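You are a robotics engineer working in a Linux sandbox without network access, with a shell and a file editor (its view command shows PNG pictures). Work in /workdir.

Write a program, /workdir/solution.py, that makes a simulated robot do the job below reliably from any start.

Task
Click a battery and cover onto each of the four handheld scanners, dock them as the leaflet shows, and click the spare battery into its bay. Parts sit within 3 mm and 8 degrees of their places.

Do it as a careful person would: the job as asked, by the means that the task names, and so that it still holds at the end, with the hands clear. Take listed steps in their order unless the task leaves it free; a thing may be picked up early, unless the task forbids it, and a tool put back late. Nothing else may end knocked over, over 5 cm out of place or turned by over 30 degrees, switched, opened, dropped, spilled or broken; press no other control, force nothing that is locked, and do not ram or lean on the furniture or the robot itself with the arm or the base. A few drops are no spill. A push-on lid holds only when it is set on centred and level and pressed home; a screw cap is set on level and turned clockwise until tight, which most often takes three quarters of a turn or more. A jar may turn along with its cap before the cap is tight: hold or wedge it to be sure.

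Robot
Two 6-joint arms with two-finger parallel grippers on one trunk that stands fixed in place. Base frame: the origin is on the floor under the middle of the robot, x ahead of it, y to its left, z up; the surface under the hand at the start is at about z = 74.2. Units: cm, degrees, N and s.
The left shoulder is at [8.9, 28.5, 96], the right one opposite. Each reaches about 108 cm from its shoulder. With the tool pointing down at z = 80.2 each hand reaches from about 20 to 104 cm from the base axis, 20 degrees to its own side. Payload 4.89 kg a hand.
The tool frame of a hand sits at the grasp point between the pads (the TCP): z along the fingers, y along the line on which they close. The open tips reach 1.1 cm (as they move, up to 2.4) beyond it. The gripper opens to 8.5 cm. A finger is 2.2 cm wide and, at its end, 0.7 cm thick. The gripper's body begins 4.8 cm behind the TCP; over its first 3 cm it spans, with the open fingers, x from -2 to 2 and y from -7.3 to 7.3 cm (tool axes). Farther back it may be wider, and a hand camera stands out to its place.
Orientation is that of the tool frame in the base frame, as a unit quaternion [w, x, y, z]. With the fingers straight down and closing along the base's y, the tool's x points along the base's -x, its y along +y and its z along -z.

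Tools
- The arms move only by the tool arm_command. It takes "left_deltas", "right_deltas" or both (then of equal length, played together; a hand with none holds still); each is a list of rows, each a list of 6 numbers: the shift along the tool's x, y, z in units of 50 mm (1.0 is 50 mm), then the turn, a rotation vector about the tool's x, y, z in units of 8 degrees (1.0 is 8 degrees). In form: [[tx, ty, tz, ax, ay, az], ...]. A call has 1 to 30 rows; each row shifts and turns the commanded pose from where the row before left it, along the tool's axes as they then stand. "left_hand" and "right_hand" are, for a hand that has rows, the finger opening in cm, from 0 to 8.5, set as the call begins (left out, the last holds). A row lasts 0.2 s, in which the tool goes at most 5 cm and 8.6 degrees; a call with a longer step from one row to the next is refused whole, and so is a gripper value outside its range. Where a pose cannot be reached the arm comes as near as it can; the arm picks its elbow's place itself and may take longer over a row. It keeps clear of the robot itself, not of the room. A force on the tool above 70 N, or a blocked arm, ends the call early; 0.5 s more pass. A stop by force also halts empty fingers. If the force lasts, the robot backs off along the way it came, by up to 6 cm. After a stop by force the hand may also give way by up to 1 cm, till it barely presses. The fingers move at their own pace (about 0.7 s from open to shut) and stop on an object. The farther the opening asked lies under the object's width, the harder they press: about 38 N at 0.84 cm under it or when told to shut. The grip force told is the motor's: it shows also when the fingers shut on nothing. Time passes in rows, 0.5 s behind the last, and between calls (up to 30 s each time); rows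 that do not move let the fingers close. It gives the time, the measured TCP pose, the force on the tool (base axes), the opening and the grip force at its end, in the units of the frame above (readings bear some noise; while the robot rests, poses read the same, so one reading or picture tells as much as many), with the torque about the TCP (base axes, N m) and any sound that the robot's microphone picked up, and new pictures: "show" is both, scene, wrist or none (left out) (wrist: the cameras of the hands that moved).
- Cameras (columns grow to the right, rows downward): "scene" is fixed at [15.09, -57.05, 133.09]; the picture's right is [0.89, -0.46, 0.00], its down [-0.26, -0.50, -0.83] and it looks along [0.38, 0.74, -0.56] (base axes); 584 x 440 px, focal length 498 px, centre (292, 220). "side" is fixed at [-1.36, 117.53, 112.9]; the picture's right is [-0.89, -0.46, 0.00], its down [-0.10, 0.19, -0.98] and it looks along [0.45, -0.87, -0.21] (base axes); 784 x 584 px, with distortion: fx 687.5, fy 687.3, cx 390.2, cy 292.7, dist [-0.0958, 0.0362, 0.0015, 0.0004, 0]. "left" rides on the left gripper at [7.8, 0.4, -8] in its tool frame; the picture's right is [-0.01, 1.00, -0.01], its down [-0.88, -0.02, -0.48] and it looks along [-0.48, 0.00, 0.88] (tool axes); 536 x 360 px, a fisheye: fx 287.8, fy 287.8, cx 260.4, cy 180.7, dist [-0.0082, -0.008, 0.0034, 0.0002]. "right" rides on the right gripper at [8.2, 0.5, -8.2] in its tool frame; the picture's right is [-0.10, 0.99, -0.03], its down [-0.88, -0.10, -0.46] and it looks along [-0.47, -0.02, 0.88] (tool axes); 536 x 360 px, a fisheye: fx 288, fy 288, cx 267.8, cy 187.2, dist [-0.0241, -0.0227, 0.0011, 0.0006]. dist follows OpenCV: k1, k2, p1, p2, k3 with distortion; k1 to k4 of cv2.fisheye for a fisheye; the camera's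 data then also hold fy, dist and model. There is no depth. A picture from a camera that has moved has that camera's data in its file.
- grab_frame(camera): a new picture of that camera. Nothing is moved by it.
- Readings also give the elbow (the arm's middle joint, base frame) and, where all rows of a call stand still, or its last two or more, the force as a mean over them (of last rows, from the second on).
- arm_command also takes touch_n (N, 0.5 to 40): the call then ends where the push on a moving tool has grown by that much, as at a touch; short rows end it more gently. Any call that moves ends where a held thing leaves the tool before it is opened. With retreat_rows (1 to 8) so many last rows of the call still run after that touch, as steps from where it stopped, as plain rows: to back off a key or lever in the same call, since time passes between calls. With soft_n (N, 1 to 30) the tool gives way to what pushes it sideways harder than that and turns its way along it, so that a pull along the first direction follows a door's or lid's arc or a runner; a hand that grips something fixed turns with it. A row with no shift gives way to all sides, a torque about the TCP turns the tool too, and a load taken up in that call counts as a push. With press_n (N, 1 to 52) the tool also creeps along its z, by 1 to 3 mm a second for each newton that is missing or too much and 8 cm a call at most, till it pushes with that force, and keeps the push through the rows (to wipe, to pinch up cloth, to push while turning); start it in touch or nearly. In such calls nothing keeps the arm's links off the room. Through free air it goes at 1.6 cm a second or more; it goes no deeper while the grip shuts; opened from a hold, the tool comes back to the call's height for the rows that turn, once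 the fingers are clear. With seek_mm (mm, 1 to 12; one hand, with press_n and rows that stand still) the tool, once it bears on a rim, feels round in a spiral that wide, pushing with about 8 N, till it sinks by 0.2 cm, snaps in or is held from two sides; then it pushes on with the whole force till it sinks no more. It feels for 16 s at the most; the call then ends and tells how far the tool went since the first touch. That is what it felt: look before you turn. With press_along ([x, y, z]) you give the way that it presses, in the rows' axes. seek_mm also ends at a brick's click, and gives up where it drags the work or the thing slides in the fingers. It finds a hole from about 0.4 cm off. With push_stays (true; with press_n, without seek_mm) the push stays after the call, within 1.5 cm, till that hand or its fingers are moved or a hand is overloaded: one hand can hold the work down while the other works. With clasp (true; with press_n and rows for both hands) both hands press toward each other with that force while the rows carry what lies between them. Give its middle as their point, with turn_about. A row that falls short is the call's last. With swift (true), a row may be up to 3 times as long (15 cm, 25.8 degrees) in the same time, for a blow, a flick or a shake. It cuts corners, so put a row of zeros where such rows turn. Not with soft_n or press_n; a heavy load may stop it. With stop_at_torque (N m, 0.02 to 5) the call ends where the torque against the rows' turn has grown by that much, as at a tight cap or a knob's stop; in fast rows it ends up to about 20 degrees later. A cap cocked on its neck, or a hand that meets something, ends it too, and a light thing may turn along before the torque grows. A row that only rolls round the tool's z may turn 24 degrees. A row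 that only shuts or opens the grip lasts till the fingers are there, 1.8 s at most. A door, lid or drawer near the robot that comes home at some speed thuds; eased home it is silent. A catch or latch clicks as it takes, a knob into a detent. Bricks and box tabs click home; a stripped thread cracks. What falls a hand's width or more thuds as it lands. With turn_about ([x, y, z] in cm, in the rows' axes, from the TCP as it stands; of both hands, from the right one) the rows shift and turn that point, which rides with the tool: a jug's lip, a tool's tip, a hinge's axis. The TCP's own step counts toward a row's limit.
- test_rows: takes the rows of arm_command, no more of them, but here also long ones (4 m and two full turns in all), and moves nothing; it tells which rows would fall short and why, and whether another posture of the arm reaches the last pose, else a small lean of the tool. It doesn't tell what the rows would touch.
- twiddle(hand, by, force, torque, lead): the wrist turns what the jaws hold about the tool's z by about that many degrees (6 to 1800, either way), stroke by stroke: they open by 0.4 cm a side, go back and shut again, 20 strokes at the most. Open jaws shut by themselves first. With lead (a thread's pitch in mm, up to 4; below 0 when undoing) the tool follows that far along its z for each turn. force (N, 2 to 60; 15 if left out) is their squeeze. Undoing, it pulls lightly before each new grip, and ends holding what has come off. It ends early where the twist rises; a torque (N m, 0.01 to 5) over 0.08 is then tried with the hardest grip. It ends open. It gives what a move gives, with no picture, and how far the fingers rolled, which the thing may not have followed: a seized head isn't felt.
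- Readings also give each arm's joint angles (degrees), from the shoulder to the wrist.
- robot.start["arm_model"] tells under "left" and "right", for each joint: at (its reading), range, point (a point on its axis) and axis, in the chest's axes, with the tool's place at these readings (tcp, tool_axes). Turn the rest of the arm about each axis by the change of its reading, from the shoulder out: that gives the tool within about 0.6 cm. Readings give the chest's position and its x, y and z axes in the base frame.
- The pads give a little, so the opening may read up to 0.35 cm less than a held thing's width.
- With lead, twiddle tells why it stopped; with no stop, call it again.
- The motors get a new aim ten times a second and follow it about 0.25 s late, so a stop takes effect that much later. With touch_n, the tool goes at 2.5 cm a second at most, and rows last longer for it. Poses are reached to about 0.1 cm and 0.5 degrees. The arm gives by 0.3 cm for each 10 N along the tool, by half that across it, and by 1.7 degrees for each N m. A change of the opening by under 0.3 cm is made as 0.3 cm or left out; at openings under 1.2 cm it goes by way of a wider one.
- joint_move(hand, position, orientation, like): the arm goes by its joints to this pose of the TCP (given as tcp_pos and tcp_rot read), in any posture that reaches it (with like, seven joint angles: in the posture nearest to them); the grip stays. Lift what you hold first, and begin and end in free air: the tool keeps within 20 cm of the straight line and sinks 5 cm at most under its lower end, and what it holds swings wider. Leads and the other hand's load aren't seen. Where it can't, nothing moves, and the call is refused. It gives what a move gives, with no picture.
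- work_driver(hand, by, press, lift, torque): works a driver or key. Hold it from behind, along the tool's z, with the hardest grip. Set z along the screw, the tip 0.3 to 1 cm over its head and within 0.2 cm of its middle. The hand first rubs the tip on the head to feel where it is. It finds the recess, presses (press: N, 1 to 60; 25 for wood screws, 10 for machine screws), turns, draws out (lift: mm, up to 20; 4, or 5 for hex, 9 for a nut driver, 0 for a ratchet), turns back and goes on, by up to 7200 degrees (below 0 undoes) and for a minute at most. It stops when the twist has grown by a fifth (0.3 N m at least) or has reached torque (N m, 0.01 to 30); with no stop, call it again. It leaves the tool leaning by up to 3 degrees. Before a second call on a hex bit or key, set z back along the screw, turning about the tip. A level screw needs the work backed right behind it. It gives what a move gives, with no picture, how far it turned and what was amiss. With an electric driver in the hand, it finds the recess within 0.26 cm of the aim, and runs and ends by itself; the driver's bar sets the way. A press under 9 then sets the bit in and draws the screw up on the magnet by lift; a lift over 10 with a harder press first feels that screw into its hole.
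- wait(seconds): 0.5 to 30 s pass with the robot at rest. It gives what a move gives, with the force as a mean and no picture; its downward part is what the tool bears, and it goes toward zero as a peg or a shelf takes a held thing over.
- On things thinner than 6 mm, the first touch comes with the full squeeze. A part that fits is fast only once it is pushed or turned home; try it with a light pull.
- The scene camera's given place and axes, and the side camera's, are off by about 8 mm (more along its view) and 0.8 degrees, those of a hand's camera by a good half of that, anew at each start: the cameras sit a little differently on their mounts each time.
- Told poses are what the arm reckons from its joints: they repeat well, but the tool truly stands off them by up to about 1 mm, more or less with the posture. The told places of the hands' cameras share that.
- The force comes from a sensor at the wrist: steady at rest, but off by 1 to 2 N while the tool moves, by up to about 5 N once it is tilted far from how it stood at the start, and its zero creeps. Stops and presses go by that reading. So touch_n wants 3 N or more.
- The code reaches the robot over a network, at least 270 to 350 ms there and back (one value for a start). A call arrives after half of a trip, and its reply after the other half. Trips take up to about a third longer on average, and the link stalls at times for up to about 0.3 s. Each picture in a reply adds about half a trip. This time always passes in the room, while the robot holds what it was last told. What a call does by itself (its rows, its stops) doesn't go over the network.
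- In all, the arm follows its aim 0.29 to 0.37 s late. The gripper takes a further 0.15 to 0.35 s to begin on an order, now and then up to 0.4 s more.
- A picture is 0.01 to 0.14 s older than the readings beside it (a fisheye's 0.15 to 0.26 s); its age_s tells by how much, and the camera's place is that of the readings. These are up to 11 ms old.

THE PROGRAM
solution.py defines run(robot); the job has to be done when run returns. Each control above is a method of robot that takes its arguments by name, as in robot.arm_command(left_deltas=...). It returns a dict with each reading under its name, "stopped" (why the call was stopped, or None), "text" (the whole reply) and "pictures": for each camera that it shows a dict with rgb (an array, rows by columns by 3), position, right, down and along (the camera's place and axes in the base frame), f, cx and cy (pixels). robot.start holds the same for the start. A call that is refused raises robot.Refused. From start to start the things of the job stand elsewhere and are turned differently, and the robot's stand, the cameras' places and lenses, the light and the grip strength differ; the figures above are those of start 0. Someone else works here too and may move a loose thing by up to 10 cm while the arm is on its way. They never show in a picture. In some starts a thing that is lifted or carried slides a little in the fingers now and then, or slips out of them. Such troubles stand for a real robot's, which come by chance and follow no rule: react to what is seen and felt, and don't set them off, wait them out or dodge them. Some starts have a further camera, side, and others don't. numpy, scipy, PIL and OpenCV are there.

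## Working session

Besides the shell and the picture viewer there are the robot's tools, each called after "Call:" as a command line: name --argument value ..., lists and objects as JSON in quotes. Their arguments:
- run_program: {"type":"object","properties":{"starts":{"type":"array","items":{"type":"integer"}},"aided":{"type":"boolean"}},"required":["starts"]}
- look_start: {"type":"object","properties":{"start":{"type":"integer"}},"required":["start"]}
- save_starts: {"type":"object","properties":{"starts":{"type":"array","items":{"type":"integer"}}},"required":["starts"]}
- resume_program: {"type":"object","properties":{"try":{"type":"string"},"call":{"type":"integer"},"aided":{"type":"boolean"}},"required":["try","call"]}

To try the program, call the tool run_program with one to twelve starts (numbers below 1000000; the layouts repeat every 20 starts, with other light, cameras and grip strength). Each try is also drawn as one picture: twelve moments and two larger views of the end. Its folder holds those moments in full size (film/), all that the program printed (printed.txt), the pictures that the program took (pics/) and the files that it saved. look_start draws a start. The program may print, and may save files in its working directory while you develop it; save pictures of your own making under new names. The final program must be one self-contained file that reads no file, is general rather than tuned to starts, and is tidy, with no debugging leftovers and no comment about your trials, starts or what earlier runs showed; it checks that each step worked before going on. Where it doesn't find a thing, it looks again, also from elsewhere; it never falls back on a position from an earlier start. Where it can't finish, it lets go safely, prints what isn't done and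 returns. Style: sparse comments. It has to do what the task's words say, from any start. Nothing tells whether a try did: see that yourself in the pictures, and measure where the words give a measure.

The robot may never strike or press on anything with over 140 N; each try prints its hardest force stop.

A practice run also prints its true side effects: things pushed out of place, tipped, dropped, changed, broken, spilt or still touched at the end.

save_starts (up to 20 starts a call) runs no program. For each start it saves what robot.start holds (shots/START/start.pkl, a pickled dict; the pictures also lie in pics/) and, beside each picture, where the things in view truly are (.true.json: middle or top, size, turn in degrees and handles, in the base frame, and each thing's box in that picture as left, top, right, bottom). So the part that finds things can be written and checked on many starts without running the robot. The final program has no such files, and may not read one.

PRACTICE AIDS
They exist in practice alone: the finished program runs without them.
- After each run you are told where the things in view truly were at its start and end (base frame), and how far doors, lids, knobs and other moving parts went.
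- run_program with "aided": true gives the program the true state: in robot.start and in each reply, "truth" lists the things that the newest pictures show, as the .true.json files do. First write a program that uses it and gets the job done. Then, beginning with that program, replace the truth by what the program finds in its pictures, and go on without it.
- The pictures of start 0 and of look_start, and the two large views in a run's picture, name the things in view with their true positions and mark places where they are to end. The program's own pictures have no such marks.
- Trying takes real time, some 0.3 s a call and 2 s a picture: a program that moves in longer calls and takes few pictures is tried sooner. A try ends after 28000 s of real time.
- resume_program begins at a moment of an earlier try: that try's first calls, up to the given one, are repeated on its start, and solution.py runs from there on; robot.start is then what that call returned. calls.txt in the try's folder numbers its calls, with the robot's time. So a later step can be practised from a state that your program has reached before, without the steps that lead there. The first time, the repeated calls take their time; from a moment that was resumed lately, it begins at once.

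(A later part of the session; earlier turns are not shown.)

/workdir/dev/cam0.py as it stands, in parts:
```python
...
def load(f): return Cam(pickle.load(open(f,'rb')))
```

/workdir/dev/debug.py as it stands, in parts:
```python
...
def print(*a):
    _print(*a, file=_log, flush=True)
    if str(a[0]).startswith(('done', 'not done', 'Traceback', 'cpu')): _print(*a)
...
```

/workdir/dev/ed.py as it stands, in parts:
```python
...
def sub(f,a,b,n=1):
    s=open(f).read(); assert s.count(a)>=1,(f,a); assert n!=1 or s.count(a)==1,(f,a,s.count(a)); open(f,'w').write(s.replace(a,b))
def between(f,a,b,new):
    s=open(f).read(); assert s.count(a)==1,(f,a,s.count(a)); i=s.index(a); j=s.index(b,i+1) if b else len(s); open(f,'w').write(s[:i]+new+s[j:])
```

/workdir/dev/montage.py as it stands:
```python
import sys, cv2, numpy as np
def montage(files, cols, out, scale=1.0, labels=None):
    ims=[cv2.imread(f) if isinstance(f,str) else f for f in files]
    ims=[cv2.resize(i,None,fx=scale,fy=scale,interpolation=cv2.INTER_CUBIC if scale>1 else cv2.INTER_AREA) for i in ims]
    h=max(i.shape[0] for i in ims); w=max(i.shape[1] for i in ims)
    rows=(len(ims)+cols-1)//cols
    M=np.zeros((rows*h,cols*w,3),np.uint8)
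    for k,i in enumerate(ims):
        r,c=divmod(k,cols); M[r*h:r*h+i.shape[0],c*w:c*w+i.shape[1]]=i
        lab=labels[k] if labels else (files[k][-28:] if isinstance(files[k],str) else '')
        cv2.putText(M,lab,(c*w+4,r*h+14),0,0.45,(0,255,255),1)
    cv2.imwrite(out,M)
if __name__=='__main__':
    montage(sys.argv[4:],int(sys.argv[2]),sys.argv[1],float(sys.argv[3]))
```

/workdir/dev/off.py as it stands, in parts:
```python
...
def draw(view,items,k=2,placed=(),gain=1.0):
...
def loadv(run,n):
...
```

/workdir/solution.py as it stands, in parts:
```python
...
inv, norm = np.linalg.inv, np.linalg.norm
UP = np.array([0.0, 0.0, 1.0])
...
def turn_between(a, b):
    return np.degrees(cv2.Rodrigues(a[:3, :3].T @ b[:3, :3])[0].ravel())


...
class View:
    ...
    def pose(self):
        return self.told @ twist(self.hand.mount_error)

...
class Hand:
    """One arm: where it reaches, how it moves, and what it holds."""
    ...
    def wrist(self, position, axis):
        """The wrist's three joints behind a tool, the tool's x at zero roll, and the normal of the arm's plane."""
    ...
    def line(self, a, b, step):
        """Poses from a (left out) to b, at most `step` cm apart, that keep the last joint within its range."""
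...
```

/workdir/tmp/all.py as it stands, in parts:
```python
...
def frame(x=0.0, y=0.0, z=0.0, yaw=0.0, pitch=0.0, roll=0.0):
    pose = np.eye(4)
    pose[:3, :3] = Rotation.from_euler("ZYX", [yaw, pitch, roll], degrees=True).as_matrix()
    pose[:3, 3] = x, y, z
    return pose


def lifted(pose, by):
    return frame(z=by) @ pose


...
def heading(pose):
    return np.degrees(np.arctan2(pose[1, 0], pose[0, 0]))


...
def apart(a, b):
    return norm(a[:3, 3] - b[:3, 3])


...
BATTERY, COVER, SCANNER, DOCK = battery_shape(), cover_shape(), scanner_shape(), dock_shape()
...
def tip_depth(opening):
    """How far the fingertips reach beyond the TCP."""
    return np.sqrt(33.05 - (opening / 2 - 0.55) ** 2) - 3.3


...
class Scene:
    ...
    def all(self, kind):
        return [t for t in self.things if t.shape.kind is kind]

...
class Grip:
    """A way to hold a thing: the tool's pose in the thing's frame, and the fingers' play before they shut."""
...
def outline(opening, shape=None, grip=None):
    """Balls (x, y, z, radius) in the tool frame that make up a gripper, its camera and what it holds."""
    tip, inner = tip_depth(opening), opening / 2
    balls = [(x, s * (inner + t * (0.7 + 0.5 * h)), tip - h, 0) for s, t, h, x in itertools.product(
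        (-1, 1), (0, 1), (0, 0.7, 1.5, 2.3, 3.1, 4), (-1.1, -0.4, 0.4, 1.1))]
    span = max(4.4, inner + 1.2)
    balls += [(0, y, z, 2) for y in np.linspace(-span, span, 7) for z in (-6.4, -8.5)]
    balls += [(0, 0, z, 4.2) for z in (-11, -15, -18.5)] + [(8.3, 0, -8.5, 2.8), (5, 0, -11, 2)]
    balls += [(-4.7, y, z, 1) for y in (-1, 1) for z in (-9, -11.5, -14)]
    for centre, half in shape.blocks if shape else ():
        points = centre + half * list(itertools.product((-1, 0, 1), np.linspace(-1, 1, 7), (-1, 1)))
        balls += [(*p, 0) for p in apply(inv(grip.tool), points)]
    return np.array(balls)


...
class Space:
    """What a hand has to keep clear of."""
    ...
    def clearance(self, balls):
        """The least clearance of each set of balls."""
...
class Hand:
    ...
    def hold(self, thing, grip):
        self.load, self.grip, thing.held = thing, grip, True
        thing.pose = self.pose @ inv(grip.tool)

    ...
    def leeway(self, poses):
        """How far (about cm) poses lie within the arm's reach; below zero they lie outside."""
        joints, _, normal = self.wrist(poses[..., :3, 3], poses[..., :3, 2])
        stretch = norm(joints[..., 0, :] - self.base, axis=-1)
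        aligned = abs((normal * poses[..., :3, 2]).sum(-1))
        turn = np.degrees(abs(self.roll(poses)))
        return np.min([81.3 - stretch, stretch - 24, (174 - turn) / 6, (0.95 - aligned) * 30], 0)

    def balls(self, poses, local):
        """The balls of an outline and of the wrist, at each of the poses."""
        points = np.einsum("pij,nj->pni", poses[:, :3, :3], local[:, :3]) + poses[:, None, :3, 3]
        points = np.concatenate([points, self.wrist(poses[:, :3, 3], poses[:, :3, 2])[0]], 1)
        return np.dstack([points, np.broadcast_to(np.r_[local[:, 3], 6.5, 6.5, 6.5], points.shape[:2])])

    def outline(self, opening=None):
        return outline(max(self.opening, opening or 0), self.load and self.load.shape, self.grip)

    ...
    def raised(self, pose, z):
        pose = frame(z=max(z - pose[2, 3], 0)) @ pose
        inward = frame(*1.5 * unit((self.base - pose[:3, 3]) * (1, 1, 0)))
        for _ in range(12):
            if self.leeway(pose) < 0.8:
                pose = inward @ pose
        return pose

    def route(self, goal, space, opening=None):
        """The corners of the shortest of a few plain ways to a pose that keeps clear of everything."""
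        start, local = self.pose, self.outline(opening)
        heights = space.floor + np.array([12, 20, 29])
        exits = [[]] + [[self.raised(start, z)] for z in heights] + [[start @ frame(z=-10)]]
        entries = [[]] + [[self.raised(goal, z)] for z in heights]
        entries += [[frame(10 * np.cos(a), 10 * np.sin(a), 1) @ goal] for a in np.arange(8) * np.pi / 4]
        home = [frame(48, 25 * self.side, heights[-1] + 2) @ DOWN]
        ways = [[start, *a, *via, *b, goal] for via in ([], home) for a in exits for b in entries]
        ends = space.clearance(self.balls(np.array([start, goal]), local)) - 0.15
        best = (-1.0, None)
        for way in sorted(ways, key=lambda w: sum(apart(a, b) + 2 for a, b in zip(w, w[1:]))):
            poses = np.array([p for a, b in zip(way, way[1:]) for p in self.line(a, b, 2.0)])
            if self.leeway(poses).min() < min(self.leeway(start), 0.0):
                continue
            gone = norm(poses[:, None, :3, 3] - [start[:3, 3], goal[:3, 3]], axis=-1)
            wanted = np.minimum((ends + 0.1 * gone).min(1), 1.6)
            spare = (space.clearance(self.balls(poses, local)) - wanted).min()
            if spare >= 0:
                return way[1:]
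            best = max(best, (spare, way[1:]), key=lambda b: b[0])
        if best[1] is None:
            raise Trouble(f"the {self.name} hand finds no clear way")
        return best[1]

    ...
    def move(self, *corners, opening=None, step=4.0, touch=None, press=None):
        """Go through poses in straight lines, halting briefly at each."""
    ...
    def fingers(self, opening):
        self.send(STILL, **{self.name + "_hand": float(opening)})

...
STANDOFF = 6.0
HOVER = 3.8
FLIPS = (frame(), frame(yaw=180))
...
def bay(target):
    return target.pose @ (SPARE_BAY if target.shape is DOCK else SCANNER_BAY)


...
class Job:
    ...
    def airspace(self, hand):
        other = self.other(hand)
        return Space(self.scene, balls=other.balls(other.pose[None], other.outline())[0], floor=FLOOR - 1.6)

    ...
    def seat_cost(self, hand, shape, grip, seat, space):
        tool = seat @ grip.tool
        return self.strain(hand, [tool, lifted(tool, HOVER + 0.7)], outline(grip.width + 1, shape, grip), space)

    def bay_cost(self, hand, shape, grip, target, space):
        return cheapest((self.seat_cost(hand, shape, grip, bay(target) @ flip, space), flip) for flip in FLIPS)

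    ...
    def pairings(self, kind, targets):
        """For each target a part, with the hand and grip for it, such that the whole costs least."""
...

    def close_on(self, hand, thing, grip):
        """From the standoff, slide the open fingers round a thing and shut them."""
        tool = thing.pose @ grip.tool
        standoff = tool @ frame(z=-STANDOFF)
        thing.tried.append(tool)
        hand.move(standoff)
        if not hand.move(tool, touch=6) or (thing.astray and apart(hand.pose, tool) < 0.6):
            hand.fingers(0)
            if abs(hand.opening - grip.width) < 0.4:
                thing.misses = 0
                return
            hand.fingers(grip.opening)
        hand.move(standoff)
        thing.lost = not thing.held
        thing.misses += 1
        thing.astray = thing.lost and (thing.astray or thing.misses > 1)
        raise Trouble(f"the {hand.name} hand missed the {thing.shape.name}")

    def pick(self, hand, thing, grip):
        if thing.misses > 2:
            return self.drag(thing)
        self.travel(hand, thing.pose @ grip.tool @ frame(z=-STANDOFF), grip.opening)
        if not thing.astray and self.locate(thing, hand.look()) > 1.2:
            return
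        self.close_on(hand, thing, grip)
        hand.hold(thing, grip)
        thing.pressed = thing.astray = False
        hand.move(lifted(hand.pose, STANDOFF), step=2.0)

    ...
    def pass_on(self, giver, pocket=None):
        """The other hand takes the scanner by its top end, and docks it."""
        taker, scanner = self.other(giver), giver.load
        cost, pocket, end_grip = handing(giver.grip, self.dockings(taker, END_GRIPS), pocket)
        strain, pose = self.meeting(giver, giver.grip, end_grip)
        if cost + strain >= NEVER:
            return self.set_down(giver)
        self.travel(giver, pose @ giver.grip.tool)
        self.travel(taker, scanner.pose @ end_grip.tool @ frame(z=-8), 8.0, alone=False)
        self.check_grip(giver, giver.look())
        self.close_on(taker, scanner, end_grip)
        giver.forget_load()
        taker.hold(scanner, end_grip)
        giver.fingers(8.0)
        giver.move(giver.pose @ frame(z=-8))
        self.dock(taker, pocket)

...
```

Call:
run_program --starts '[0]' --aided true

```text
start 0: the program crashed; ended at 0 s after 0 calls; force stops 0; side effects: none; picture: runs/030_start0/film.png
truly, at the start (base frame, cm): charging dock middle [65.8, 8.7, 76.3], turned -88.0 degrees; handheld scanner middle [38.2, 33.9, 75.3], turned -3.0 degrees; handheld scanner middle [43.9, 12.9, 75.3], turned -58.0 degrees; handheld scanner middle [45.5, 1.6, 75.3], turned -84.0 degrees; handheld scanner middle [48.2, -11.1, 75.3], turned -79.0 degrees; scanner battery middle [67.8, 39.5, 74.8], turned 29.0 degrees; scanner battery middle [47.3, 38.6, 74.8], turned -11.0 degrees; scanner battery middle [55.3, -22.2, 74.8], turned 20.0 degrees; scanner battery middle [77.1, 3.8, 74.8], turned -161.0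 degrees; scanner battery middle [45.3, 29.4, 74.8], turned 83.0 degrees; battery cover middle [46.1, -22.3, 75.0], turned -4.0 degrees; battery cover middle [58.3, 32.5, 75.0], turned 158.0 degrees; battery cover middle [64.5, -18.2, 75.0], turned 28.0 degrees; battery cover middle [58.7, 44.7, 75.0], turned 63.0 degrees; orange plug middle [61.8, 50.1, 74.8], turned -132.0 degrees; orange lead middle [49.4, 53.2, 74.5]
truly, at the end (base frame, cm): charging dock middle [65.8, 8.7, 76.3], turned -88.0 degrees; handheld scanner middle [38.2, 33.9, 75.3], turned -3.0 degrees; handheld scanner middle [43.9, 12.9, 75.3], turned -58.0 degrees; handheld scanner middle [45.5, 1.6, 75.3], turned -84.0 degrees; handheld scanner middle [48.2, -11.1, 75.3], turned -79.0 degrees; scanner battery middle [67.8, 39.5, 74.8], turned 29.0 degrees; scanner battery middle [47.3, 38.6, 74.8], turned -11.0 degrees; scanner battery middle [55.3, -22.2, 74.8], turned 20.0 degrees; scanner battery middle [77.1, 3.8, 74.8], turned -161.0 degrees; scanner battery middle [45.3, 29.4, 74.8], turned 83.0 degrees; battery cover middle [46.1, -22.3, 75.0], turned -4.0 degrees; battery cover middle [58.3, 32.5, 75.0], turned 158.0 degrees; battery cover middle [64.5, -18.2, 75.0], turned 28.0 degrees; battery cover middle [58.7, 44.7, 75.0], turned 63.0 degrees; orange plug middle [61.8, 50.1, 74.8], turned -132.0 degrees; orange lead middle [49.4, 53.2, 74.5]
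Traceback (most recent call last):
KeyError: 'run'
```

```bash
cd /workdir && ls; ls dev | tr '\n' ' '; df -h . | tail -1; cat > tmp/exp1.py <<'EOF'

def run(robot):
    for name in ('right',):
        h = Hand(robot, name)
        n = h.wrist(h.pose[:3, 3], h.pose[:3, 2])[2]
        first = True
        for sgn in (-1, 1):
          for tilt in ((35, 42, 48, 54, 60, 66) if sgn < 0 else (50, 60, 70)):
            out = []
            axis = np.sin(np.radians(tilt)) * sgn * h.side * n - np.cos(np.radians(tilt)) * UP
            pos = h.pose[:3, 3] + 24.2 * (axis + UP)
            rest = h.wrist(pos, axis)[1]
            for roll in range(-160, 161, 20):
                x = rest * np.cos(np.radians(roll)) + np.cross(axis, rest) * np.sin(np.radians(roll))
                p = np.eye(4); p[:3] = np.stack([x, np.cross(axis, x), axis, pos], -1)
                ps = [h.pose] + h.line(h.pose, p, 4)[::-1][::2][::-1]
                rows = [[*map(float, np.r_[(inv(a) @ b)[:3, 3] / 5, turn_between(a, b) / 8])] for a, b in zip(ps, ps[1:])]
                o = robot.test_rows(**{name + '_deltas': rows})
                t = o['text']
                ok = 'in reach' in t and 'short' not in t
                if first or (not ok and first is not None): print(t[:400]); first = False if ok else None
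                out.append('.' if ok else 'X')
            print(name, sgn, tilt, ''.join(out))
EOF
cat dev/src/[0-4]*.py tmp/exp1.py > solution.py; tail -3 solution.py
```

```text
dev
pics
runs
shots
solution.py
start0
tmp
base.py calib0.py cam0.py collect1.py crop.py debug.py ed.py ex1.py ex2.py ex3.py ex4.py ex5.py ex6.py ex7.py ex8.py ex9.py inject.py layouts.py log.txt meas.py meas2.py mk.sh montage.py off.py r23.sh r8.sh rect.py res.py sets.py sm.py src sv.py t1.py t10.py t11.py t12.py t13.py t14.py t15.py t15b.py t16.py t17.py t18.py t19.py t2.py t20.py t21.py t22.py t23.py t24.py t25.py t26.py t27.py t28.py t3.py t30.py t31.py t32.py t33.py t34.py t35.py t36.py t37.py t38.py t39.py t4.py t5.py t6.py t7.py t8.py t9.py /dev/vda        252G  8.3G   73G  11% /
                if first or (not ok and first is not None): print(t[:400]); first = False if ok else None
                out.append('.' if ok else 'X')
            print(name, sgn, tilt, ''.join(out))
```

Call:
run_program --starts '[0]' --aided true

```text
start 0: the program ran to its end; ended at 53 s after 153 calls; force stops 0; side effects: none; picture: runs/031_start0/film.png
truly, at the start (base frame, cm): charging dock middle [65.8, 8.7, 76.3], turned -88.0 degrees; handheld scanner middle [38.2, 33.9, 75.3], turned -3.0 degrees; handheld scanner middle [43.9, 12.9, 75.3], turned -58.0 degrees; handheld scanner middle [45.5, 1.6, 75.3], turned -84.0 degrees; handheld scanner middle [48.2, -11.1, 75.3], turned -79.0 degrees; scanner battery middle [67.8, 39.5, 74.8], turned 29.0 degrees; scanner battery middle [47.3, 38.6, 74.8], turned -11.0 degrees; scanner battery middle [55.3, -22.2, 74.8], turned 20.0 degrees; scanner battery middle [77.1, 3.8, 74.8], turned -161.0 degrees; scanner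 battery middle [45.3, 29.4, 74.8], turned 83.0 degrees; battery cover middle [46.1, -22.3, 75.0], turned -4.0 degrees; battery cover middle [58.3, 32.5, 75.0], turned 158.0 degrees; battery cover middle [64.5, -18.2, 75.0], turned 28.0 degrees; battery cover middle [58.7, 44.7, 75.0], turned 63.0 degrees; orange plug middle [61.8, 50.1, 74.8], turned -132.0 degrees; orange lead middle [49.4, 53.2, 74.5]
truly, at the end (base frame, cm): charging dock middle [65.8, 8.7, 76.3], turned -88.0 degrees; handheld scanner middle [38.2, 33.9, 75.3], turned -3.0 degrees; handheld scanner middle [43.9, 12.9, 75.3], turned -58.0 degrees; handheld scanner middle [45.5, 1.6, 75.3], turned -84.0 degrees; handheld scanner middle [48.2, -11.1, 75.3], turned -79.0 degrees; scanner battery middle [67.8, 39.5, 74.8], turned 29.0 degrees; scanner battery middle [47.3, 38.6, 74.8], turned -11.0 degrees; scanner battery middle [55.3, -22.2, 74.8], turned 20.0 degrees; scanner battery middle [77.1, 3.8, 74.8], turned -161.0 degrees; scanner battery middle [45.3, 29.4, 74.8], turned 83.0 degrees; battery cover middle [46.1, -22.3, 75.0], turned -4.0 degrees; battery cover middle [58.3, 32.5, 75.0], turned 158.0 degrees; battery cover middle [64.5, -18.2, 75.0], turned 28.0 degrees; battery cover middle [58.7, 44.7, 75.0], turned 63.0 degrees; orange plug middle [61.8, 50.1, 74.8], turned -132.0 degrees; orange lead middle [49.4, 53.2, 74.5]
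every row is in reach
right -1 35 .................
right -1 42 .................
right -1 48 .................
right -1 54 .................
right hand would fall short: row 15 (row 15: the arm would meet the robot's body; short by 1.4 cm and 8.0 degrees; no clear posture reaches the last pose from here; it does with the tool turned by [12.0, -1.0, 8.0] degrees about the base axes)
right -1 60 .XX.......XXX....
right -1 66 XXXX......XXX....
right 1 50 .................
right 1 60 .................
right 1 70 .................
```

```bash
cd /workdir/runs/027_start253 && grep -n -B6 -A12 "missed the scanner" log.txt | cut -c1-230 | head -90; grep -m3 "confirm" log.txt | cut -c1-200
```

```text
254-    v118 grip COVERED shift [ 0.07 -0.33  0.3 ] turn [-0.4  -0.    0.22] sup 0.90/0.90 shown 0.77 
255-    v118 confirm DOCK(66.5,18.5,-83) True sup 0.96 shown 0.57 err [-0.02 -0.06 -0.15] yaw 0.2 tilt 0
256-      #453 touch_n=4.0 z=88.42 F=[-0.5, 0.8, 0.2] op=5.59 heard=None 
257-[1241s #455] pick left COVERED(45.8,31.5,-73) grip(w5.6,p0.9,lean0,c1.4)
258-    v119 confirm COVERED(45.7,31.6,-73) True sup 0.94 shown 0.94 err [-0.05 -0.   -0.15] yaw -0.6 tilt 0
259-      #459 touch_n=6.0 z=76.17 F=[-1.8, 0.7, 1.9] op=6.59 heard=None 
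260:the left hand missed the scanner
261-[1252s #460] hunt COVERED(45.7,31.6,-73)
262-[1252s #460] inspect . 32.0 0
263-    v120 search COVERED [(0.82, 45.8, 31.6, -72), (0.54, 45.8, 31.6, 107)]
264-    v120 FIND COVERED(45.8,31.6,-72) True err [-0.02 -0.04 -0.15] yaw -0.5 tilt 0
265-[1254s #462] pick right COVERED(45.8,31.6,-72) grip(w5.6,p0.9,lean0,c1.4)
266-    v121 confirm COVERED(45.7,31.5,-73) True sup 0.94 shown 1.00 err [-0.1  -0.05 -0.15] yaw -0.5 tilt 0
267-      #468 touch_n=6.0 z=76.2 F=[-0.2, -1.8, 0.9] op=6.51 heard=None 
268:the right hand missed the scanner
269-[1273s #469] hunt COVERED(45.7,31.5,-73)
270-[1273s #469] inspect . 32.0 0
271-    v122 search COVERED [(0.8, 45.8, 31.6, -72), (0.5, 45.8, 31.6, 107)]
272-[1284s #473] circle . 25.35
273-[1284s #473] inspect . 25.35
274-    v126 search COVERED [(0.86, 45.7, 31.6, -73), (0.52, 45.8, 31.6, 107)]
275-    TRACE v123-126 at 45.8,31.6 True COVERED(45.8,31.6,-73) z 0.0 tilt 0 err [-0.04 -0.   -0.15] yaw -0.7 tilt 0
276-[1314s #483] pick left COVERED(45.8,31.6,-73) grip(w5.6,p0.9,lean0,c1.4)
277-    v127 confirm COVERED(45.8,31.6,-73) True sup 0.94 shown 0.94 err [-0.03  0.01 -0.15] yaw -0.5 tilt 0
278-      #487 touch_n=6.0 z=76.21 F=[-1.3, 1.3, 0.6] op=6.51 heard=None stopped in row 3 (left hand): the force on the tool passed its limit at 70 N (the readings are from after the stop); the commanded pose is now the measured o
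279-stopped in row 3 (left hand): the force on the tool passed its limit at 70 N (the readings are from after the stop); the commanded pose is now the measured one
280-[1334s #488] pick right COVERED(45.8,31.6,-73) grip(w5.6,p0.9,lean12,c1.4)
281-    v128 confirm COVERED(45.9,31.7,-73) True sup 0.91 shown 0.91 err [ 0.08  0.06 -0.15] yaw -0.6 tilt 0
282-      #493 touch_n=6.0 z=76.3 F=[0.2, -1.7, 0.4] op=6.51 heard=None 
283:the right hand missed the scanner
284-[1350s #494] hunt COVERED(45.9,31.7,-73)
285-[1350s #494] inspect . 32.0 0
286-    v129 search COVERED [(0.88, 45.8, 31.6, -73), (0.57, 45.8, 31.6, 107)]
287-[1359s #497] circle . 25.35
288-[1359s #497] inspect . 25.35
289-    v133 search COVERED [(0.89, 45.8, 31.6, -73), (0.54, 45.8, 31.6, 107)]
290-    TRACE v130-133 at 45.8,31.6 True COVERED(45.8,31.6,-73) z 0.0 tilt 0 err [-0.03 -0.   -0.15] yaw -0.7 tilt 0
291-[1389s #507] pick right COVERED(45.8,31.6,-73) grip(w5.6,p0.9,lean12,c1.4)
292-[1389s #507] drag COVERED(45.8,31.6,-73)
293-      #509 touch_n=4.0 z=79.1 F=[0.2, 0.4, 1.7] op=0.0 heard=None 
294-[1409s #511] hunt COVERED(45.8,31.6,-73)
295-[1409s #511] inspect . 32.0 0
    v12 confirm DOCK(66.5,18.5,-83) True sup 0.93 shown 0.81 err [-0.01 -0.08 -0.15] yaw 0.1 tilt 0
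    v15 confirm BATTERY(49.5,41.2,115) True sup 1.00 shown 1.00 err [ 0.07 -0.   -0.1 ] yaw 0.0 tilt 0
    v16 confirm SCANNER(49.6,25.2,-72) True sup 0.81 shown 0.43 err [ 0.02 -0.04 -0.15] yaw -0.2 tilt 0
```

```bash
cd /workdir/dev && cat off.py res.py sm.py ed.py
```

```text
import sys,glob,pickle,json,re,types,time
sys.path.insert(0,'/workdir/dev')
src=''.join(open(f).read() for f in sorted(glob.glob('/workdir/dev/src/*.py')))
exec(compile(src,'/workdir/tmp/all.py','exec')); open('/workdir/tmp/all.py','w').write(src)
from montage import montage
np.set_printoptions(precision=2,suppress=True,linewidth=200)
NAMES={'charging dock':DOCK,'handheld scanner':SCANNER,'scanner battery':BATTERY,'battery cover':COVER}
class FakeHand:
    def __init__(s,n): s.name=n; s.mount_error=np.zeros(6); s.load=None
def survey_set(s):
    d=sorted(glob.glob(f'/workdir/runs/0??_start{s}'))
    d=[x for x in d if glob.glob(x+'/r6.pkl')][0]
    H={'l':FakeHand('left'),'r':FakeHand('right')}; V={}; T=[]
    for h in 'lr':
        for i in range(7):
            p=pickle.load(open(f'{d}/{h}{i}.pkl','rb')); V[h+str(i)]=View(p,H[h],p['tcp'],p['opening'])
            for t in p['truth']:
                if t['name'] in NAMES and not any(np.hypot(*(np.array(t['centre'][:2])-o['centre'][:2]))<1 for o in T): T.append(t)
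    bench=np.mean([t['centre'][2]-{DOCK:2.1,SCANNER:1.1,BATTERY:0.65,COVER:0.83}[NAMES[t['name']]] for t in T])
    return V,[(NAMES[t['name']],frame(*t['centre'][:2],bench,t['yaw'])) for t in T],bench,H
def yaw_err(a,b,shape):
    m=180 if shape.symmetric else 360
    return (heading(a)-heading(b)+m/2)%m-m/2
def draw(view,items,k=2,placed=(),gain=1.0):
    im=cv2.resize(np.clip(view.image[...,::-1]*gain,0,255).astype(np.uint8),None,fx=k,fy=k,interpolation=cv2.INTER_CUBIC)
    for shape,pose in items:
        e=Edges(view,shape,pose,view.solids(placed),0)
        if e.shown==0: continue
        o=e.offsets(2)
        for uv,d in zip(e.uv,o):
            c=(0,0,255) if not np.isfinite(d) else (0,255,0) if abs(d)<0.8+0.03*e.scale else (255,0,255)
            cv2.circle(im,tuple(np.rint(((uv+0.5)*k-0.5)*16).astype(int)),16,c,-1,cv2.LINE_AA,4)
    return im
def loadv(run,n):
    d=pickle.load(open(glob.glob(f'/workdir/runs/{run}/v{n:03d}.pkl')[0],'rb'))
    h=FakeHand(d['hand']); h.mount_error=d['mount']
    v=View(d,h,d['tcp'],d['opening']); sc=Scene()
    for nm,pose,held,lost,pocket in d['things']:
        t=Thing(globals().get(nm) or {x.name:x for x in WANTED}[nm],pose); t.held,t.lost,t.pocket=held,lost,pocket; sc.things.append(t)
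    g=glob.glob(f'/workdir/runs/{run}/ground.pkl')
    if g: sc.ground=Ground.__new__(Ground); sc.ground.__dict__.update(pickle.load(open(g[0],'rb')))
    if g:
        sc.bench,sc.calibrated=sc.ground.z,True
        if not hasattr(sc.ground,'plain') and not globals().get('NOPLAIN'):
            sc.ground.plain=None; pickle.dump(sc.ground.__dict__,open(g[0],'wb'))
            k=next(k for k in range(13,70) if any(t.held for t in loadv(run,k)[1].things))-1; v0,s0=loadv(run,k); ov=[loadv(run,i)[0] for i in range(1,5)]
            M={}
            for i in range(k,k+25):
                try: w=loadv(run,i)[0]; M[w.hand.name]=w.hand.mount_error
                except IndexError: break
            for w in ov: w.hand.mount_error=M.get(w.hand.name,np.zeros(6))
            s0.ground=None; sc.ground=Ground(ov,s0); pickle.dump(sc.ground.__dict__,open(g[0],'wb'))
    v.truth=d['truth']; v.d=d
    return v,sc
from off import *
import base64,zlib,os
# res.py RUN n [extra.py] : build a solution.py that goes on from look n of a run
run,n=sys.argv[1],int(sys.argv[2]); d=pickle.load(open(f'../runs/{run}/v{n:03d}.pkl','rb'))
S=dict(things=d['things'],grip=d['grip'],hand=d['hand'],call=d['call'],n=n,ground=pickle.load(open(f'../runs/{run}/ground.pkl','rb')),cam={},mount={},loads=d.get('loads'))
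if 'cams' in d: S['cam'],S['mount']=d['cams'],d['mounts']
else:
  for f in sorted(glob.glob(f'../runs/{run}/v*.pkl')):
    p=pickle.load(open(f,'rb')); S['cam'][p['hand']]=inv(p['tcp'])@camera_pose(p); S['mount'][p['hand']]=p['mount']
blob=base64.b85encode(zlib.compress(pickle.dumps(S),9)).decode()
out=src+open('debug.py').read()+f'''
import base64,zlib
_R=pickle.loads(zlib.decompress(base64.b85decode({blob!r})))
def _resume(self, r):
    _S['job']=self; r.calls=_R['call']; _S['n']=_R['n']
    st=r.start=dict(r.wait(seconds=0.5)); st['pictures']={{h:dict(position=[0,0,0],right=[1,0,0],down=[0,1,0],along=[0,0,1]) for h in _R['cam']}}
    st['arm_model']={ {h:dict(point=[list(map(float,m['point'][0]))]) for h,m in pickle.load(open('../shots/0/start.pkl','rb'))['arm_model'].items() if h in ('left','right')} }
    _init(self, r); sc=self.scene; self.surveyed=True
    sc.ground=Ground.__new__(Ground); sc.ground.__dict__.update(_R['ground']); sc.bench,sc.calibrated=sc.ground.z,True
    for h in self.hands: h.camera,h.mount_error=_R['cam'][h.name],_R['mount'][h.name]
    for nm,pose,held,lost,pocket in _R['things']:
        t=Thing(globals()[nm],pose); t.lost,t.pocket=lost,pocket; sc.things.append(t)
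        if held:
            h=self.hands[_R['hand']=='right']; w=float(abs(_R['grip'][:3,1])@t.shape.size); w=min(t.shape.size,key=lambda s:abs(s-h.opening))
            h.hold(t,Grip(_R['grip'],w,1.8))
    self.middle=sc.dock.pose[1,3]
Job.__init__=_resume
'''+(open(sys.argv[3]).read() if len(sys.argv)>3 else '')
open('../solution.py','w').write(out); print('call',d['call'],len(out))
import sys,glob,re
# compact story of runs: sm.py GLOB [max lines]
for d in sorted(glob.glob('../runs/'+sys.argv[1])):
    out=[]
    for l in open(d+'/log.txt'):
        l=l.rstrip()
        if l.startswith('    TRACE'):
            m=re.match(r'\s+TRACE (\S+) at (\S+) (\w)\w+ (\w+)\S+ z (\S+) tilt (\d+)(?: err \[(.*)\] yaw (\S+) tilt (\S+))?',l)
            e=max(abs(float(x)) for x in m[7].split()) if m[7] else -1
            out.append(f"T({m[1].split(chr(45))[0]} {m[4][0] if m[4]!=str(chr(67))+str(chr(79))+str(chr(86))+str(chr(69))+str(chr(82))+str(chr(69))+str(chr(68)) else chr(83)}{m[6]})" if m[3]=='T' else f"F({m[1]})")
        elif l.startswith('['):
            k=l.split('] ')[1].split()[0]
            if k in ('retrieve','set_down','relocate','press_home','drag'): out.append(k[:3])
            elif k in('insert','pass_on','dock'): out.append(k[0])
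        elif not l.startswith((' ','tilts','cpu')): out.append('DROP' if 'purpose' in l else '<'+l[:44]+'>')
    o=[]
    for x in out:
        if x.startswith('<') and x in o: x=x[:12]+'>'
        o.append(x)
    s=' '.join(o); n=int(sys.argv[2]) if len(sys.argv)>2 else 900
    print(d[8:],s[:n],'...' if len(s)>n else '','\n')
S='src/3_scene.py'; J='src/5_job.py'; A='src/4_arm.py'; V='src/2_vision.py'; H='src/0_head.py'; P='src/1_shapes.py'
T='src/3b_trace.py'
def sub(f,a,b,n=1):
    s=open(f).read(); assert s.count(a)>=1,(f,a); assert n!=1 or s.count(a)==1,(f,a,s.count(a)); open(f,'w').write(s.replace(a,b))
def between(f,a,b,new):
    s=open(f).read(); assert s.count(a)==1,(f,a,s.count(a)); i=s.index(a); j=s.index(b,i+1) if b else len(s); open(f,'w').write(s[:i]+new+s[j:])
```

```bash
cd /workdir/dev && cat > t40.py <<'EOF'
from off import *
v,sc=loadv('027_start253',127)
print(sc.bench,v.tool[:3,3],v.opening,tip_depth(6.5),tip_depth(5.6))
for t in sc.things: print(t.shape.name,t.pose[:3,3],round(heading(t.pose)),t.pocket)
for t in v.truth: print(t['name'],t['centre'],t.get('yaw'))
ims=[draw(loadv('027_start253',n)[0],[],k=2) for n in (127,123)]
cv2.imwrite('../tmp/m1.png',np.vstack(ims))
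EOF
python3 t40.py
```

```text
73.15321420262457 [43.61 30.88 81.57] 6.51 1.775431016179808 1.9903213512980473
scanner [45.76 31.6  73.15] -73 None
scanner [49.56 25.38 73.15] -72 None
scanner [69.5  14.42 81.9 ] 97 2
scanner [67.31 31.88 81.9 ] 97 0
battery [79.67 13.11 73.15] 32 None
dock [66.5  18.48 73.15] -83 None
charging dock [66.5, 18.6, 75.4] -83.0
handheld scanner [45.8, 31.6, 74.4] -72.0
handheld scanner [49.6, 25.4, 74.4] -72.0
handheld scanner [70.6, 14.7, 82.1] 98.0
handheld scanner [68.8, 32.2, 82.1] 97.0
scanner battery [46.3, 31.8, 75.7] 108.0
scanner battery [70.2, 32.4, 82.6] 97.0
scanner battery [72.0, 14.9, 82.6] 98.0
scanner battery [50.2, 25.6, 75.7] -72.0
scanner battery [79.6, 13.2, 73.9] 32.0
battery cover [72.2, 14.9, 82.6] -82.0
battery cover [70.4, 32.4, 82.5] -83.0
battery cover [46.3, 31.8, 75.9] 107.0
battery cover [50.2, 25.6, 75.9] 108.0
orange plug [40.3, 56.6, 73.9] -68.0
orange plug [37.9, 57.7, 73.9] -72.0
```

View /workdir/tmp/m1.png

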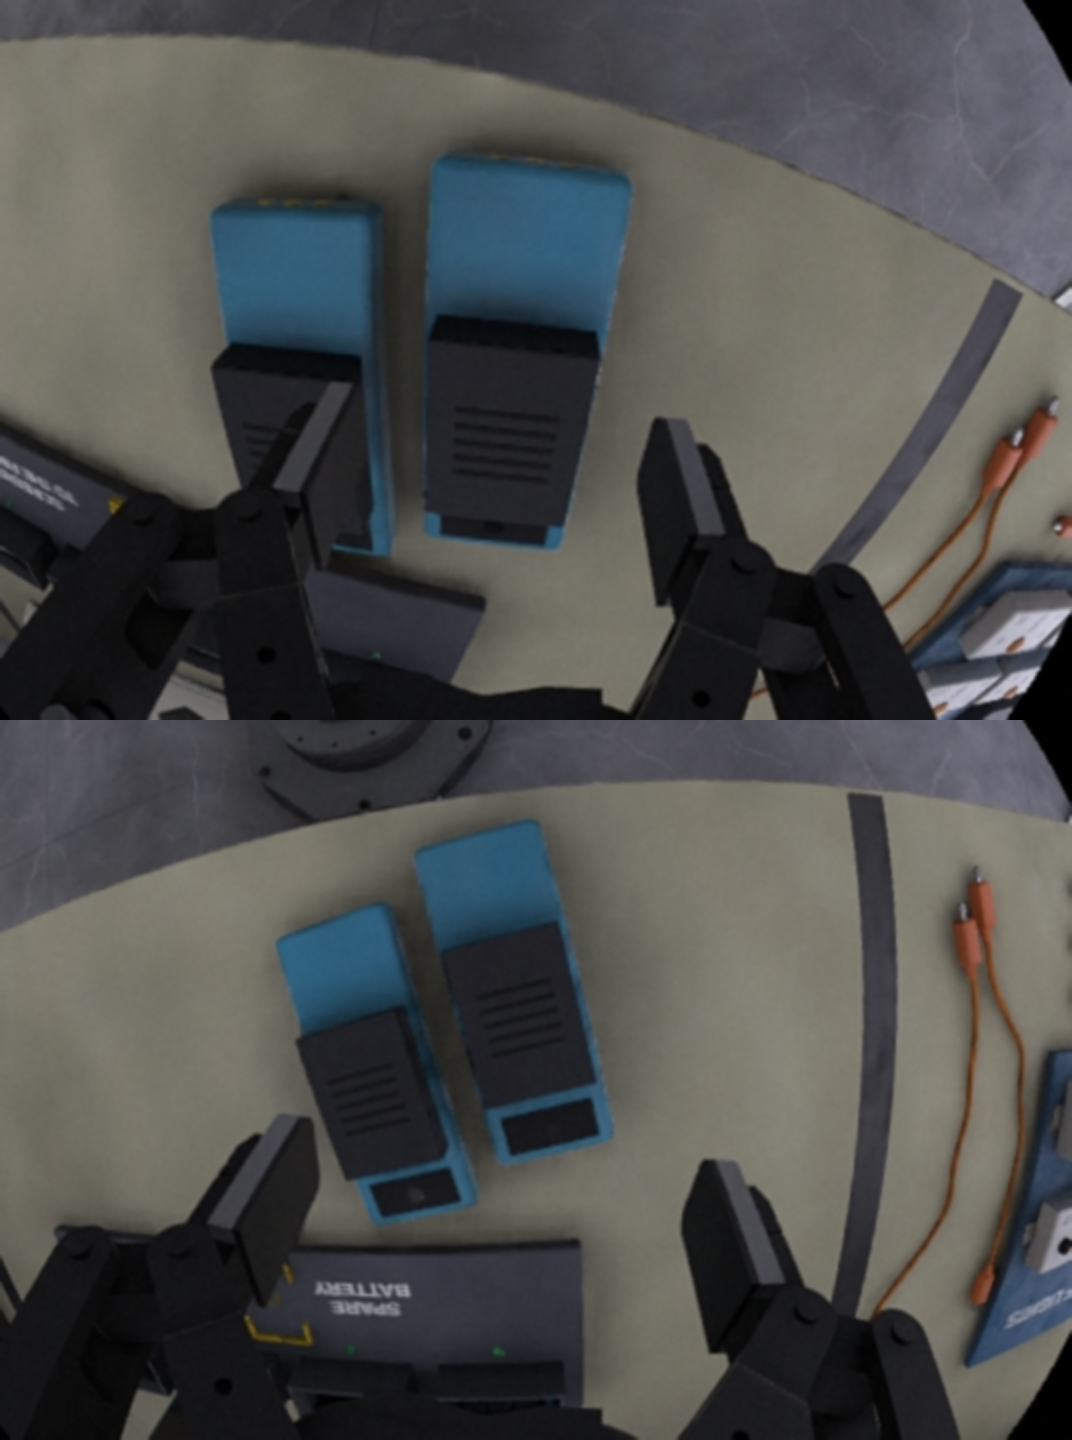

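```bash
cd /workdir/dev && cp -r src ../tmp/src_ctx7 && python3 - <<'EOF'
from ed import *
sub(A,'''        aligned = abs((normal * poses[..., :3, 2]).sum(-1))
        turn = np.degrees(abs(self.roll(poses)))
        return np.min([81.3 - stretch, stretch - 24, (174 - turn) / 6, (0.95 - aligned) * 30], 0)''',
'''        folded = -self.side * (normal * poses[..., :3, 2]).sum(-1)  # toward the forearm
        turn = np.degrees(abs(self.roll(poses)))
        return np.min([81.3 - stretch, stretch - 24, (174 - turn) / 6, (0.95 + folded) * 30, (0.77 - folded) * 40], 0)''')
sub(A,'(0, 0.7, 1.5, 2.3, 3.1, 4)','(0, 0.9, 1.6, 2.4, 3.2, 4)')
between(J,'    def close_on(','        hand.move(standoff)\n        thing.lost','''    def close_on(self, hand, thing, grip):
        """From the standoff, slide the open fingers round a thing and shut them; returns the grip they got."""
        tool = thing.pose @ grip.tool
        standoff = tool @ frame(z=-STANDOFF)
        thing.tried.append(tool)
        hand.move(standoff)
        short = hand.move(tool, step=0.25, touch=6) and apart(hand.pose, tool)
        if short < max(thing.shape.size[2] - 1.05, 0.6 * thing.astray):
            hand.fingers(0)
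            if abs(hand.opening - grip.width) < 0.4:
                thing.misses = 0
                return Grip(grip.tool @ frame(z=-short), grip.width, grip.play)
            hand.fingers(grip.opening)
''')
sub(J,'''        self.close_on(hand, thing, grip)
        hand.hold(thing, grip)
''','''        hand.hold(thing, self.close_on(hand, thing, grip))
''')
sub(J,'''        self.close_on(taker, scanner, end_grip)
''','''        end_grip = self.close_on(taker, scanner, end_grip)
''')
EOF
grep -n -B12 -A6 "no clear way" ../runs/027_start249/log.txt | cut -c1-200 | head -50
```

```text
307-[1653s #571] circle . 20.8
308-[1653s #571] inspect . 20.8
309-    v136 search BATTERY []
310-    TRACE v133-136 at 49.0,3.9 True BATTERY(48.6,4.8,-91) z 1.9 tilt 90 err [-0.06  0.01 -0.02] yaw -1.5 tilt 90
311-[1673s #579] retrieve BATTERY(48.6,4.8,-91)
312-[1673s #579] pick left BATTERY(48.6,4.8,-91) grip(w5.6,p1.8,lean60,c1.5)
313-[1688s #584] insert left [DOCK(70.6,11.3,86)]
314-[1688s #584] set_down left
315-      #588 touch_n=4.0 z=75.89 F=[2.5, 2.0, -1.6] op=5.6 heard=None 
316-[1709s #590] pick right BATTERY(53.2,-0.3,60) grip(w3.6,p1.8,lean12,c0.0)
317-    v137 confirm BATTERY(53.1,-0.5,60) True sup 1.00 shown 1.00 err [ 0.03 -0.06 -0.13] yaw -0.0 tilt 0
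318-[1729s #597] insert right [DOCK(70.6,11.3,86)]
319:the right hand finds no clear way
320-[1729s #597] insert right [DOCK(70.6,11.3,86)]
321:the right hand finds no clear way
322-[1729s #597] set_down right
323-      #600 touch_n=4.0 z=76.09 F=[0.7, 1.6, 3.0] op=3.6 heard=None 
324-[1748s #602] pick right BATTERY(47.1,7.1,150) grip(w3.6,p1.8,lean12,c0.0)
325-    v138 confirm BATTERY(47.1,7.1,150) True sup 1.00 shown 1.00 err [ 0.01 -0.01 -0.13] yaw 0.2 tilt 0
326-[1760s #608] insert right [DOCK(70.6,11.3,86)]
327:the right hand finds no clear way
328-[1760s #608] insert right [DOCK(70.6,11.3,86)]
329:the right hand finds no clear way
330-[1760s #608] set_down right
331-      #611 touch_n=4.0 z=76.04 F=[0.4, 2.2, 1.4] op=3.6 heard=None 
332-[1778s #613] pick right BATTERY(50.1,-4.8,90) grip(w3.6,p1.8,lean12,c0.0)
333-    v139 confirm BATTERY(50.2,-4.9,90) True sup 1.00 shown 1.00 err [ 0.05 -0.05 -0.13] yaw -0.5 tilt 0
334-[1790s #619] insert right [DOCK(70.6,11.3,86)]
335:the right hand finds no clear way
336-[1790s #619] insert right [DOCK(70.6,11.3,86)]
337:the right hand finds no clear way
338-[1790s #619] set_down right
339-      #622 touch_n=4.0 z=76.1 F=[0.9, 2.3, 1.9] op=3.6 heard=None 
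340-[1807s #624] pick right BATTERY(53.2,4.1,90) grip(w3.6,p1.8,lean12,c0.0)
341-    v140 confirm BATTERY(53.2,4.1,90) True sup 1.00 shown 1.00 err [ 0.03 -0.11 -0.13] yaw 0.2 tilt 0
342-[1819s #630] insert right [DOCK(70.6,11.3,86)]
343:the right hand finds no clear way
344-[1819s #630] insert right [DOCK(70.6,11.3,86)]
345:the right hand finds no clear way
346-[1819s #630] set_down right
347-      #633 touch_n=4.0 z=76.09 F=[0.4, 1.9, 1.5] op=3.6 heard=None 
348-not done: 1 spare battery to stow
349-tilts [([66.9, 7.1, 82.1], 90), ([66.3, -1.7, 82.1], 90), ([67.4, 15.9, 82.1], 90), ([68.0, 24.6, 82.1], 90)]
350-cpu 164 calls 637 pics 140 clock 1841.5
```

```bash
cd /workdir/dev && cat >> off.py <<'EOF'
def offjob(run,n):
    v,sc=loadv(run,n); st=pickle.load(open('/workdir/shots/0/start.pkl','rb'))
    j=Job(types.SimpleNamespace(start=st)); j.scene=sc; j.surveyed=True
    for t,a in zip(sc.things,v.d.get('astray',[])): t.astray=a
    for h in j.hands: h.pose=h.park.copy()
    h=j.hands[v.d['hand']=='right']; h.pose,h.opening=v.tool,v.opening
    return j,h,v
EOF
cat > t41.py <<'EOF'
from off import *
j,h,v=offjob('027_start249',140); sc=j.scene; print(h.name,h.base,sc.bench)
part=sc.all(BATTERY)[0]
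cost,part,target,hand,grip,_=j.pairings(BATTERY,[sc.dock])[0]; print(cost,hand.name)
hand.pose=lifted(part.pose@grip.tool,6); hand.opening=3.6; hand.hold(part,grip)
for f in FLIPS:
    g=lifted(bay(target)@f@grip.tool,HOVER); print(g[:3].T, hand.leeway(g), j.seat_cost(hand,BATTERY,grip,bay(target)@f,Space(sc,target)))
c,f=j.bay_cost(hand,BATTERY,grip,target,Space(sc,target)); g=lifted(bay(target)@f@grip.tool,HOVER); sp=j.airspace(hand)
for z in range(0,30,3):
    p=lifted(g,z); print(z,hand.leeway(p).round(1),sp.clearance(hand.balls(p[None],hand.outline())))
EOF
python3 t41.py
```

```text
right [  5.99 -42.    96.02] 73.21713957711745
5.106481602924629 right
[[-0.98  0.07 -0.21]
 [ 0.07  1.    0.  ]
 [ 0.21 -0.01 -0.98]
 [73.01 11.1  81.46]] 10.010439205681521 1000.0
[[ 0.98 -0.07 -0.21]
 [-0.07 -1.    0.  ]
 [-0.21  0.01 -0.98]
 [73.97 11.04 81.46]] 1.3566393882760934 1.7417862543163665
0 1.4 [1.8]
3 0.9 [2.57]
6 0.3 [2.57]
9 -0.4 [2.57]
12 -1.1 [2.88]
15 -2.0 [5.01]
18 -3.0 [7.74]
21 -4.1 [10.62]
24 -5.2 [13.55]
27 -6.5 [16.5]
```

```bash
cd /workdir/dev && cat >> t41.py <<'EOF'
print('start',hand.pose[:3,3],hand.leeway(hand.pose),np.degrees(hand.roll(hand.pose)),np.degrees(hand.roll(g)))
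for z in sp.floor+np.array([12,20,29]):
    w=[hand.pose,hand.raised(hand.pose,z),hand.raised(g,z),g]
    for a,b in zip(w,w[1:]):
        P=np.array(hand.line(a,b,2.0)); print(round(z),b[:3,3],hand.leeway(P).min().round(1),sp.clearance(hand.balls(P,hand.outline())).min().round(1))
try: print([p[:3,3] for p in hand.route(g,sp)])
except Trouble as e: print(e)
EOF
python3 t41.py | tail -12
```

```text
27 -6.5 [16.5]
start [52.74  4.12 82.06] 23.171025493615875 34.97384703830473 -149.40755867415763
89 [52.74  4.12 88.82] 23.2 4.1
89 [72.79 10.12 88.82] 1.5 -0.9
89 [73.97 11.04 81.46] 1.4 1.7
97 [52.74  4.12 96.82] 23.2 4.2
97 [70.42  8.27 96.82] 2.2 4.3
97 [73.97 11.04 81.46] 1.4 0.3
106 [ 52.74   4.12 105.82] 21.3 4.4
106 [ 68.06   6.42 105.82] 1.5 13.4
106 [73.97 11.04 81.46] 1.4 0.4
the right hand finds no clear way
```

```bash
cd /workdir/dev && python3 - <<'EOF'
from ed import *
sub(A,'''    def route(self''','''    def climbs(self, pose, heights):
        """The corners of a way up to each of the heights; they bend inward where the reach ends."""
        tops = [self.raised(pose, z) for z in heights]
        return [[top] if top[0, 3] == pose[0, 3] else tops[:k + 1] for k, top in enumerate(tops)]

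    def route(self''')
sub(A,'''[[self.raised(start, z)] for z in heights]''','self.climbs(start, heights)')
sub(A,'''[[self.raised(goal, z)] for z in heights]''','[climb[::-1] for climb in self.climbs(goal, heights)]')
EOF
python3 t41.py | tail -1; cd ../runs; for f in $(grep -l "slipped" */log.txt); do grep -B3 "slipped" $f | grep -v "confirm\|^--\|grip " | cut -c1-110 | tr '\n' '|' | sed "s|^|$f |"; echo; done | cut -c1-420
```

```text
the right hand finds no clear way
014_start16/log.txt [531s #213] pick left COVERED(50.6,7.5,-86) grip(w5.6,p1.8,lean0,c0.0)|      #219 touch_n=None z=81.94 F=[0.0, -0.6, -0.3] op=0.09 heard=None stopped in row 5 (left hand): the held |the scanner slipped out of the left hand|
014_start5/log.txt [374s #160] insert right [LOADED(56.9,-17.3,-107)]|      #161 touch_n=None z=81.93 F=[0.5, -0.2, -0.8] op=1.48 heard=None stopped in row 6 (right hand): the held|the cover slipped out of the right hand|
015_start201/log.txt [226s #85] insert left [SCANNER(56.9,-21.2,-105)]|      #86 touch_n=None z=83.5 F=[-0.4, 0.2, 1.2] op=0.0 heard=None stopped in row 14 (left hand): the held thi|the battery slipped out of the left hand|
015_start207/log.txt [195s #78] pick left BATTERY(73.8,33.7,167) grip(w3.6,p1.8,lean0,c0.0)|      #84 touch_n=None z=82.61 F=[-0.5, -0.2, -0.7] op=2.48 heard=None stopped in row 5 (left hand): the held |the battery slipped out of the left hand|
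020_start216/log.txt [388s #156] pick left COVERED(46.3,29.6,-101) grip(w5.6,p1.8,lean0,c0.0)|      #162 touch_n=None z=81.95 F=[0.0, 0.1, -0.4] op=0.7 heard=None stopped in row 5 (left hand): the held th|the scanner slipped out of the left hand|[584s #238] pick left COVERED(46.3,29.4,-102) grip(w5.6,p1.8,lean0,c0.5)|      #245 touch_n=None z=81.99 F=[-0.2, -0.1, 0.1] op=4.32 heard=None stopped in row 5 (left hand): 
020_start217/log.txt [153s #54] insert left [SCANNER(58.4,14.4,-75)]|      #55 touch_n=None z=82.26 F=[-0.1, -0.3, 0.0] op=0.0 heard=None stopped in row 12 (left hand): the held t|the battery slipped out of the left hand|[256s #98] insert right [SCANNER(60.8,-2.8,-84)]|      #99 touch_n=None z=81.91 F=[0.7, 0.4, 0.4] op=0.0 heard=None stopped in row 6 (right hand): the held thi|the battery slipped out of the right ha
020_start219/log.txt [571s #226] insert left [LOADED(49.1,11.0,-58)]|      #227 touch_n=None z=82.26 F=[0.2, 0.3, -0.9] op=0.64 heard=None stopped in row 6 (left hand): the held t|the cover slipped out of the left hand|[594s #237] insert left [LOADED(49.1,11.0,-58)]|      #238 touch_n=None z=82.26 F=[-0.1, 0.1, -1.0] op=0.84 heard=None stopped in row 8 (left hand): the held |the cover slipped out of the left hand|
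026_start243/log.txt [177s #56] insert right [SCANNER(62.5,-2.9,-76)]|      #57 touch_n=None z=82.01 F=[-0.4, -0.1, -0.6] op=2.45 heard=None stopped in row 3 (right hand): the held|the battery slipped out of the right hand|[1234s #434] insert right [LOADED(52.5,27.9,-89)]|      #435 touch_n=None z=81.8 F=[0.2, -0.4, 0.9] op=0.76 heard=None stopped in row 4 (right hand): the held t|the cover slipped out of the right h
026_start250/log.txt [274s #95] insert right [SCANNER(61.2,-16.8,-80) SCANNER(60.2,3.7,-96) SCANNER(59.5,15.0,-90)]|[274s #95] set_down right|      #97 touch_n=None z=82.56 F=[1.6, -1.2, -0.1] op=4.48 heard=None stopped in row 11 (right hand): the held|the battery slipped out of the right hand|[747s #285] pick right COVER(57.1,-33.1,-0) grip(w4.74,p1.8,lean0,c0.0)|      #291 touch_n=None z=82.8 F=[-1.0, -0.5, -0.1] o
027_start248/log.txt [1137s #405] pass_on right 0|      #406 touch_n=None z=84.96 F=[0.1, 0.1, 1.0] op=0.68 heard=None stopped in row 8 (right hand): the held t|the scanner slipped out of the right hand|[1416s #504] dock left 1|      #506 touch_n=None z=95.36 F=[0.3, 1.0, 0.9] op=0.24 heard=None stopped in row 13 (left hand): the held t|the scanner slipped out of the left hand|
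```

```bash
cd /workdir/dev && cat >> t41.py <<'EOF'
H=sp.floor+np.array([12,20,29])
w=[hand.pose,*hand.climbs(hand.pose,H)[1],*hand.climbs(g,H)[1][::-1],g]
for a,b in zip(w,w[1:]):
    P=np.array(hand.line(a,b,2.0)); print(b[:3,3],hand.leeway(P).min().round(1),sp.clearance(hand.balls(P,hand.outline())).round(1))
print([(t.pose[:3,3]) for t in sc.all(SCANNER)])
EOF
python3 t41.py | tail -7
```

```text
106 [73.97 11.04 81.46] 1.4 0.4
the right hand finds no clear way
[52.74  4.12 96.82] 23.2 [ 4.2  6.1  7.9  8.   8.4  9.1 10.  10.7]
[70.42  8.27 96.82] 2.2 [10.   9.5  8.9  8.3  7.7  7.2  6.8  6.4  6.1  5.7  5.5  5.2  5.   4.8  4.7  4.5  4.4  4.3  4.3  4.3  4.3  4.3  4.3  4.4  4.4  4.5  4.6  4.7]
[72.79 10.12 88.82] 1.5 [3.1 1.5 0.6 1.  1.5]
[73.97 11.04 81.46] 1.4 [1.7 2.  2.3 1.8]
[array([67.24, -1.74, 81.97]), array([69.03, 24.6 , 81.97]), array([68.43, 15.82, 81.97]), array([67.84,  7.04, 81.97])]
```

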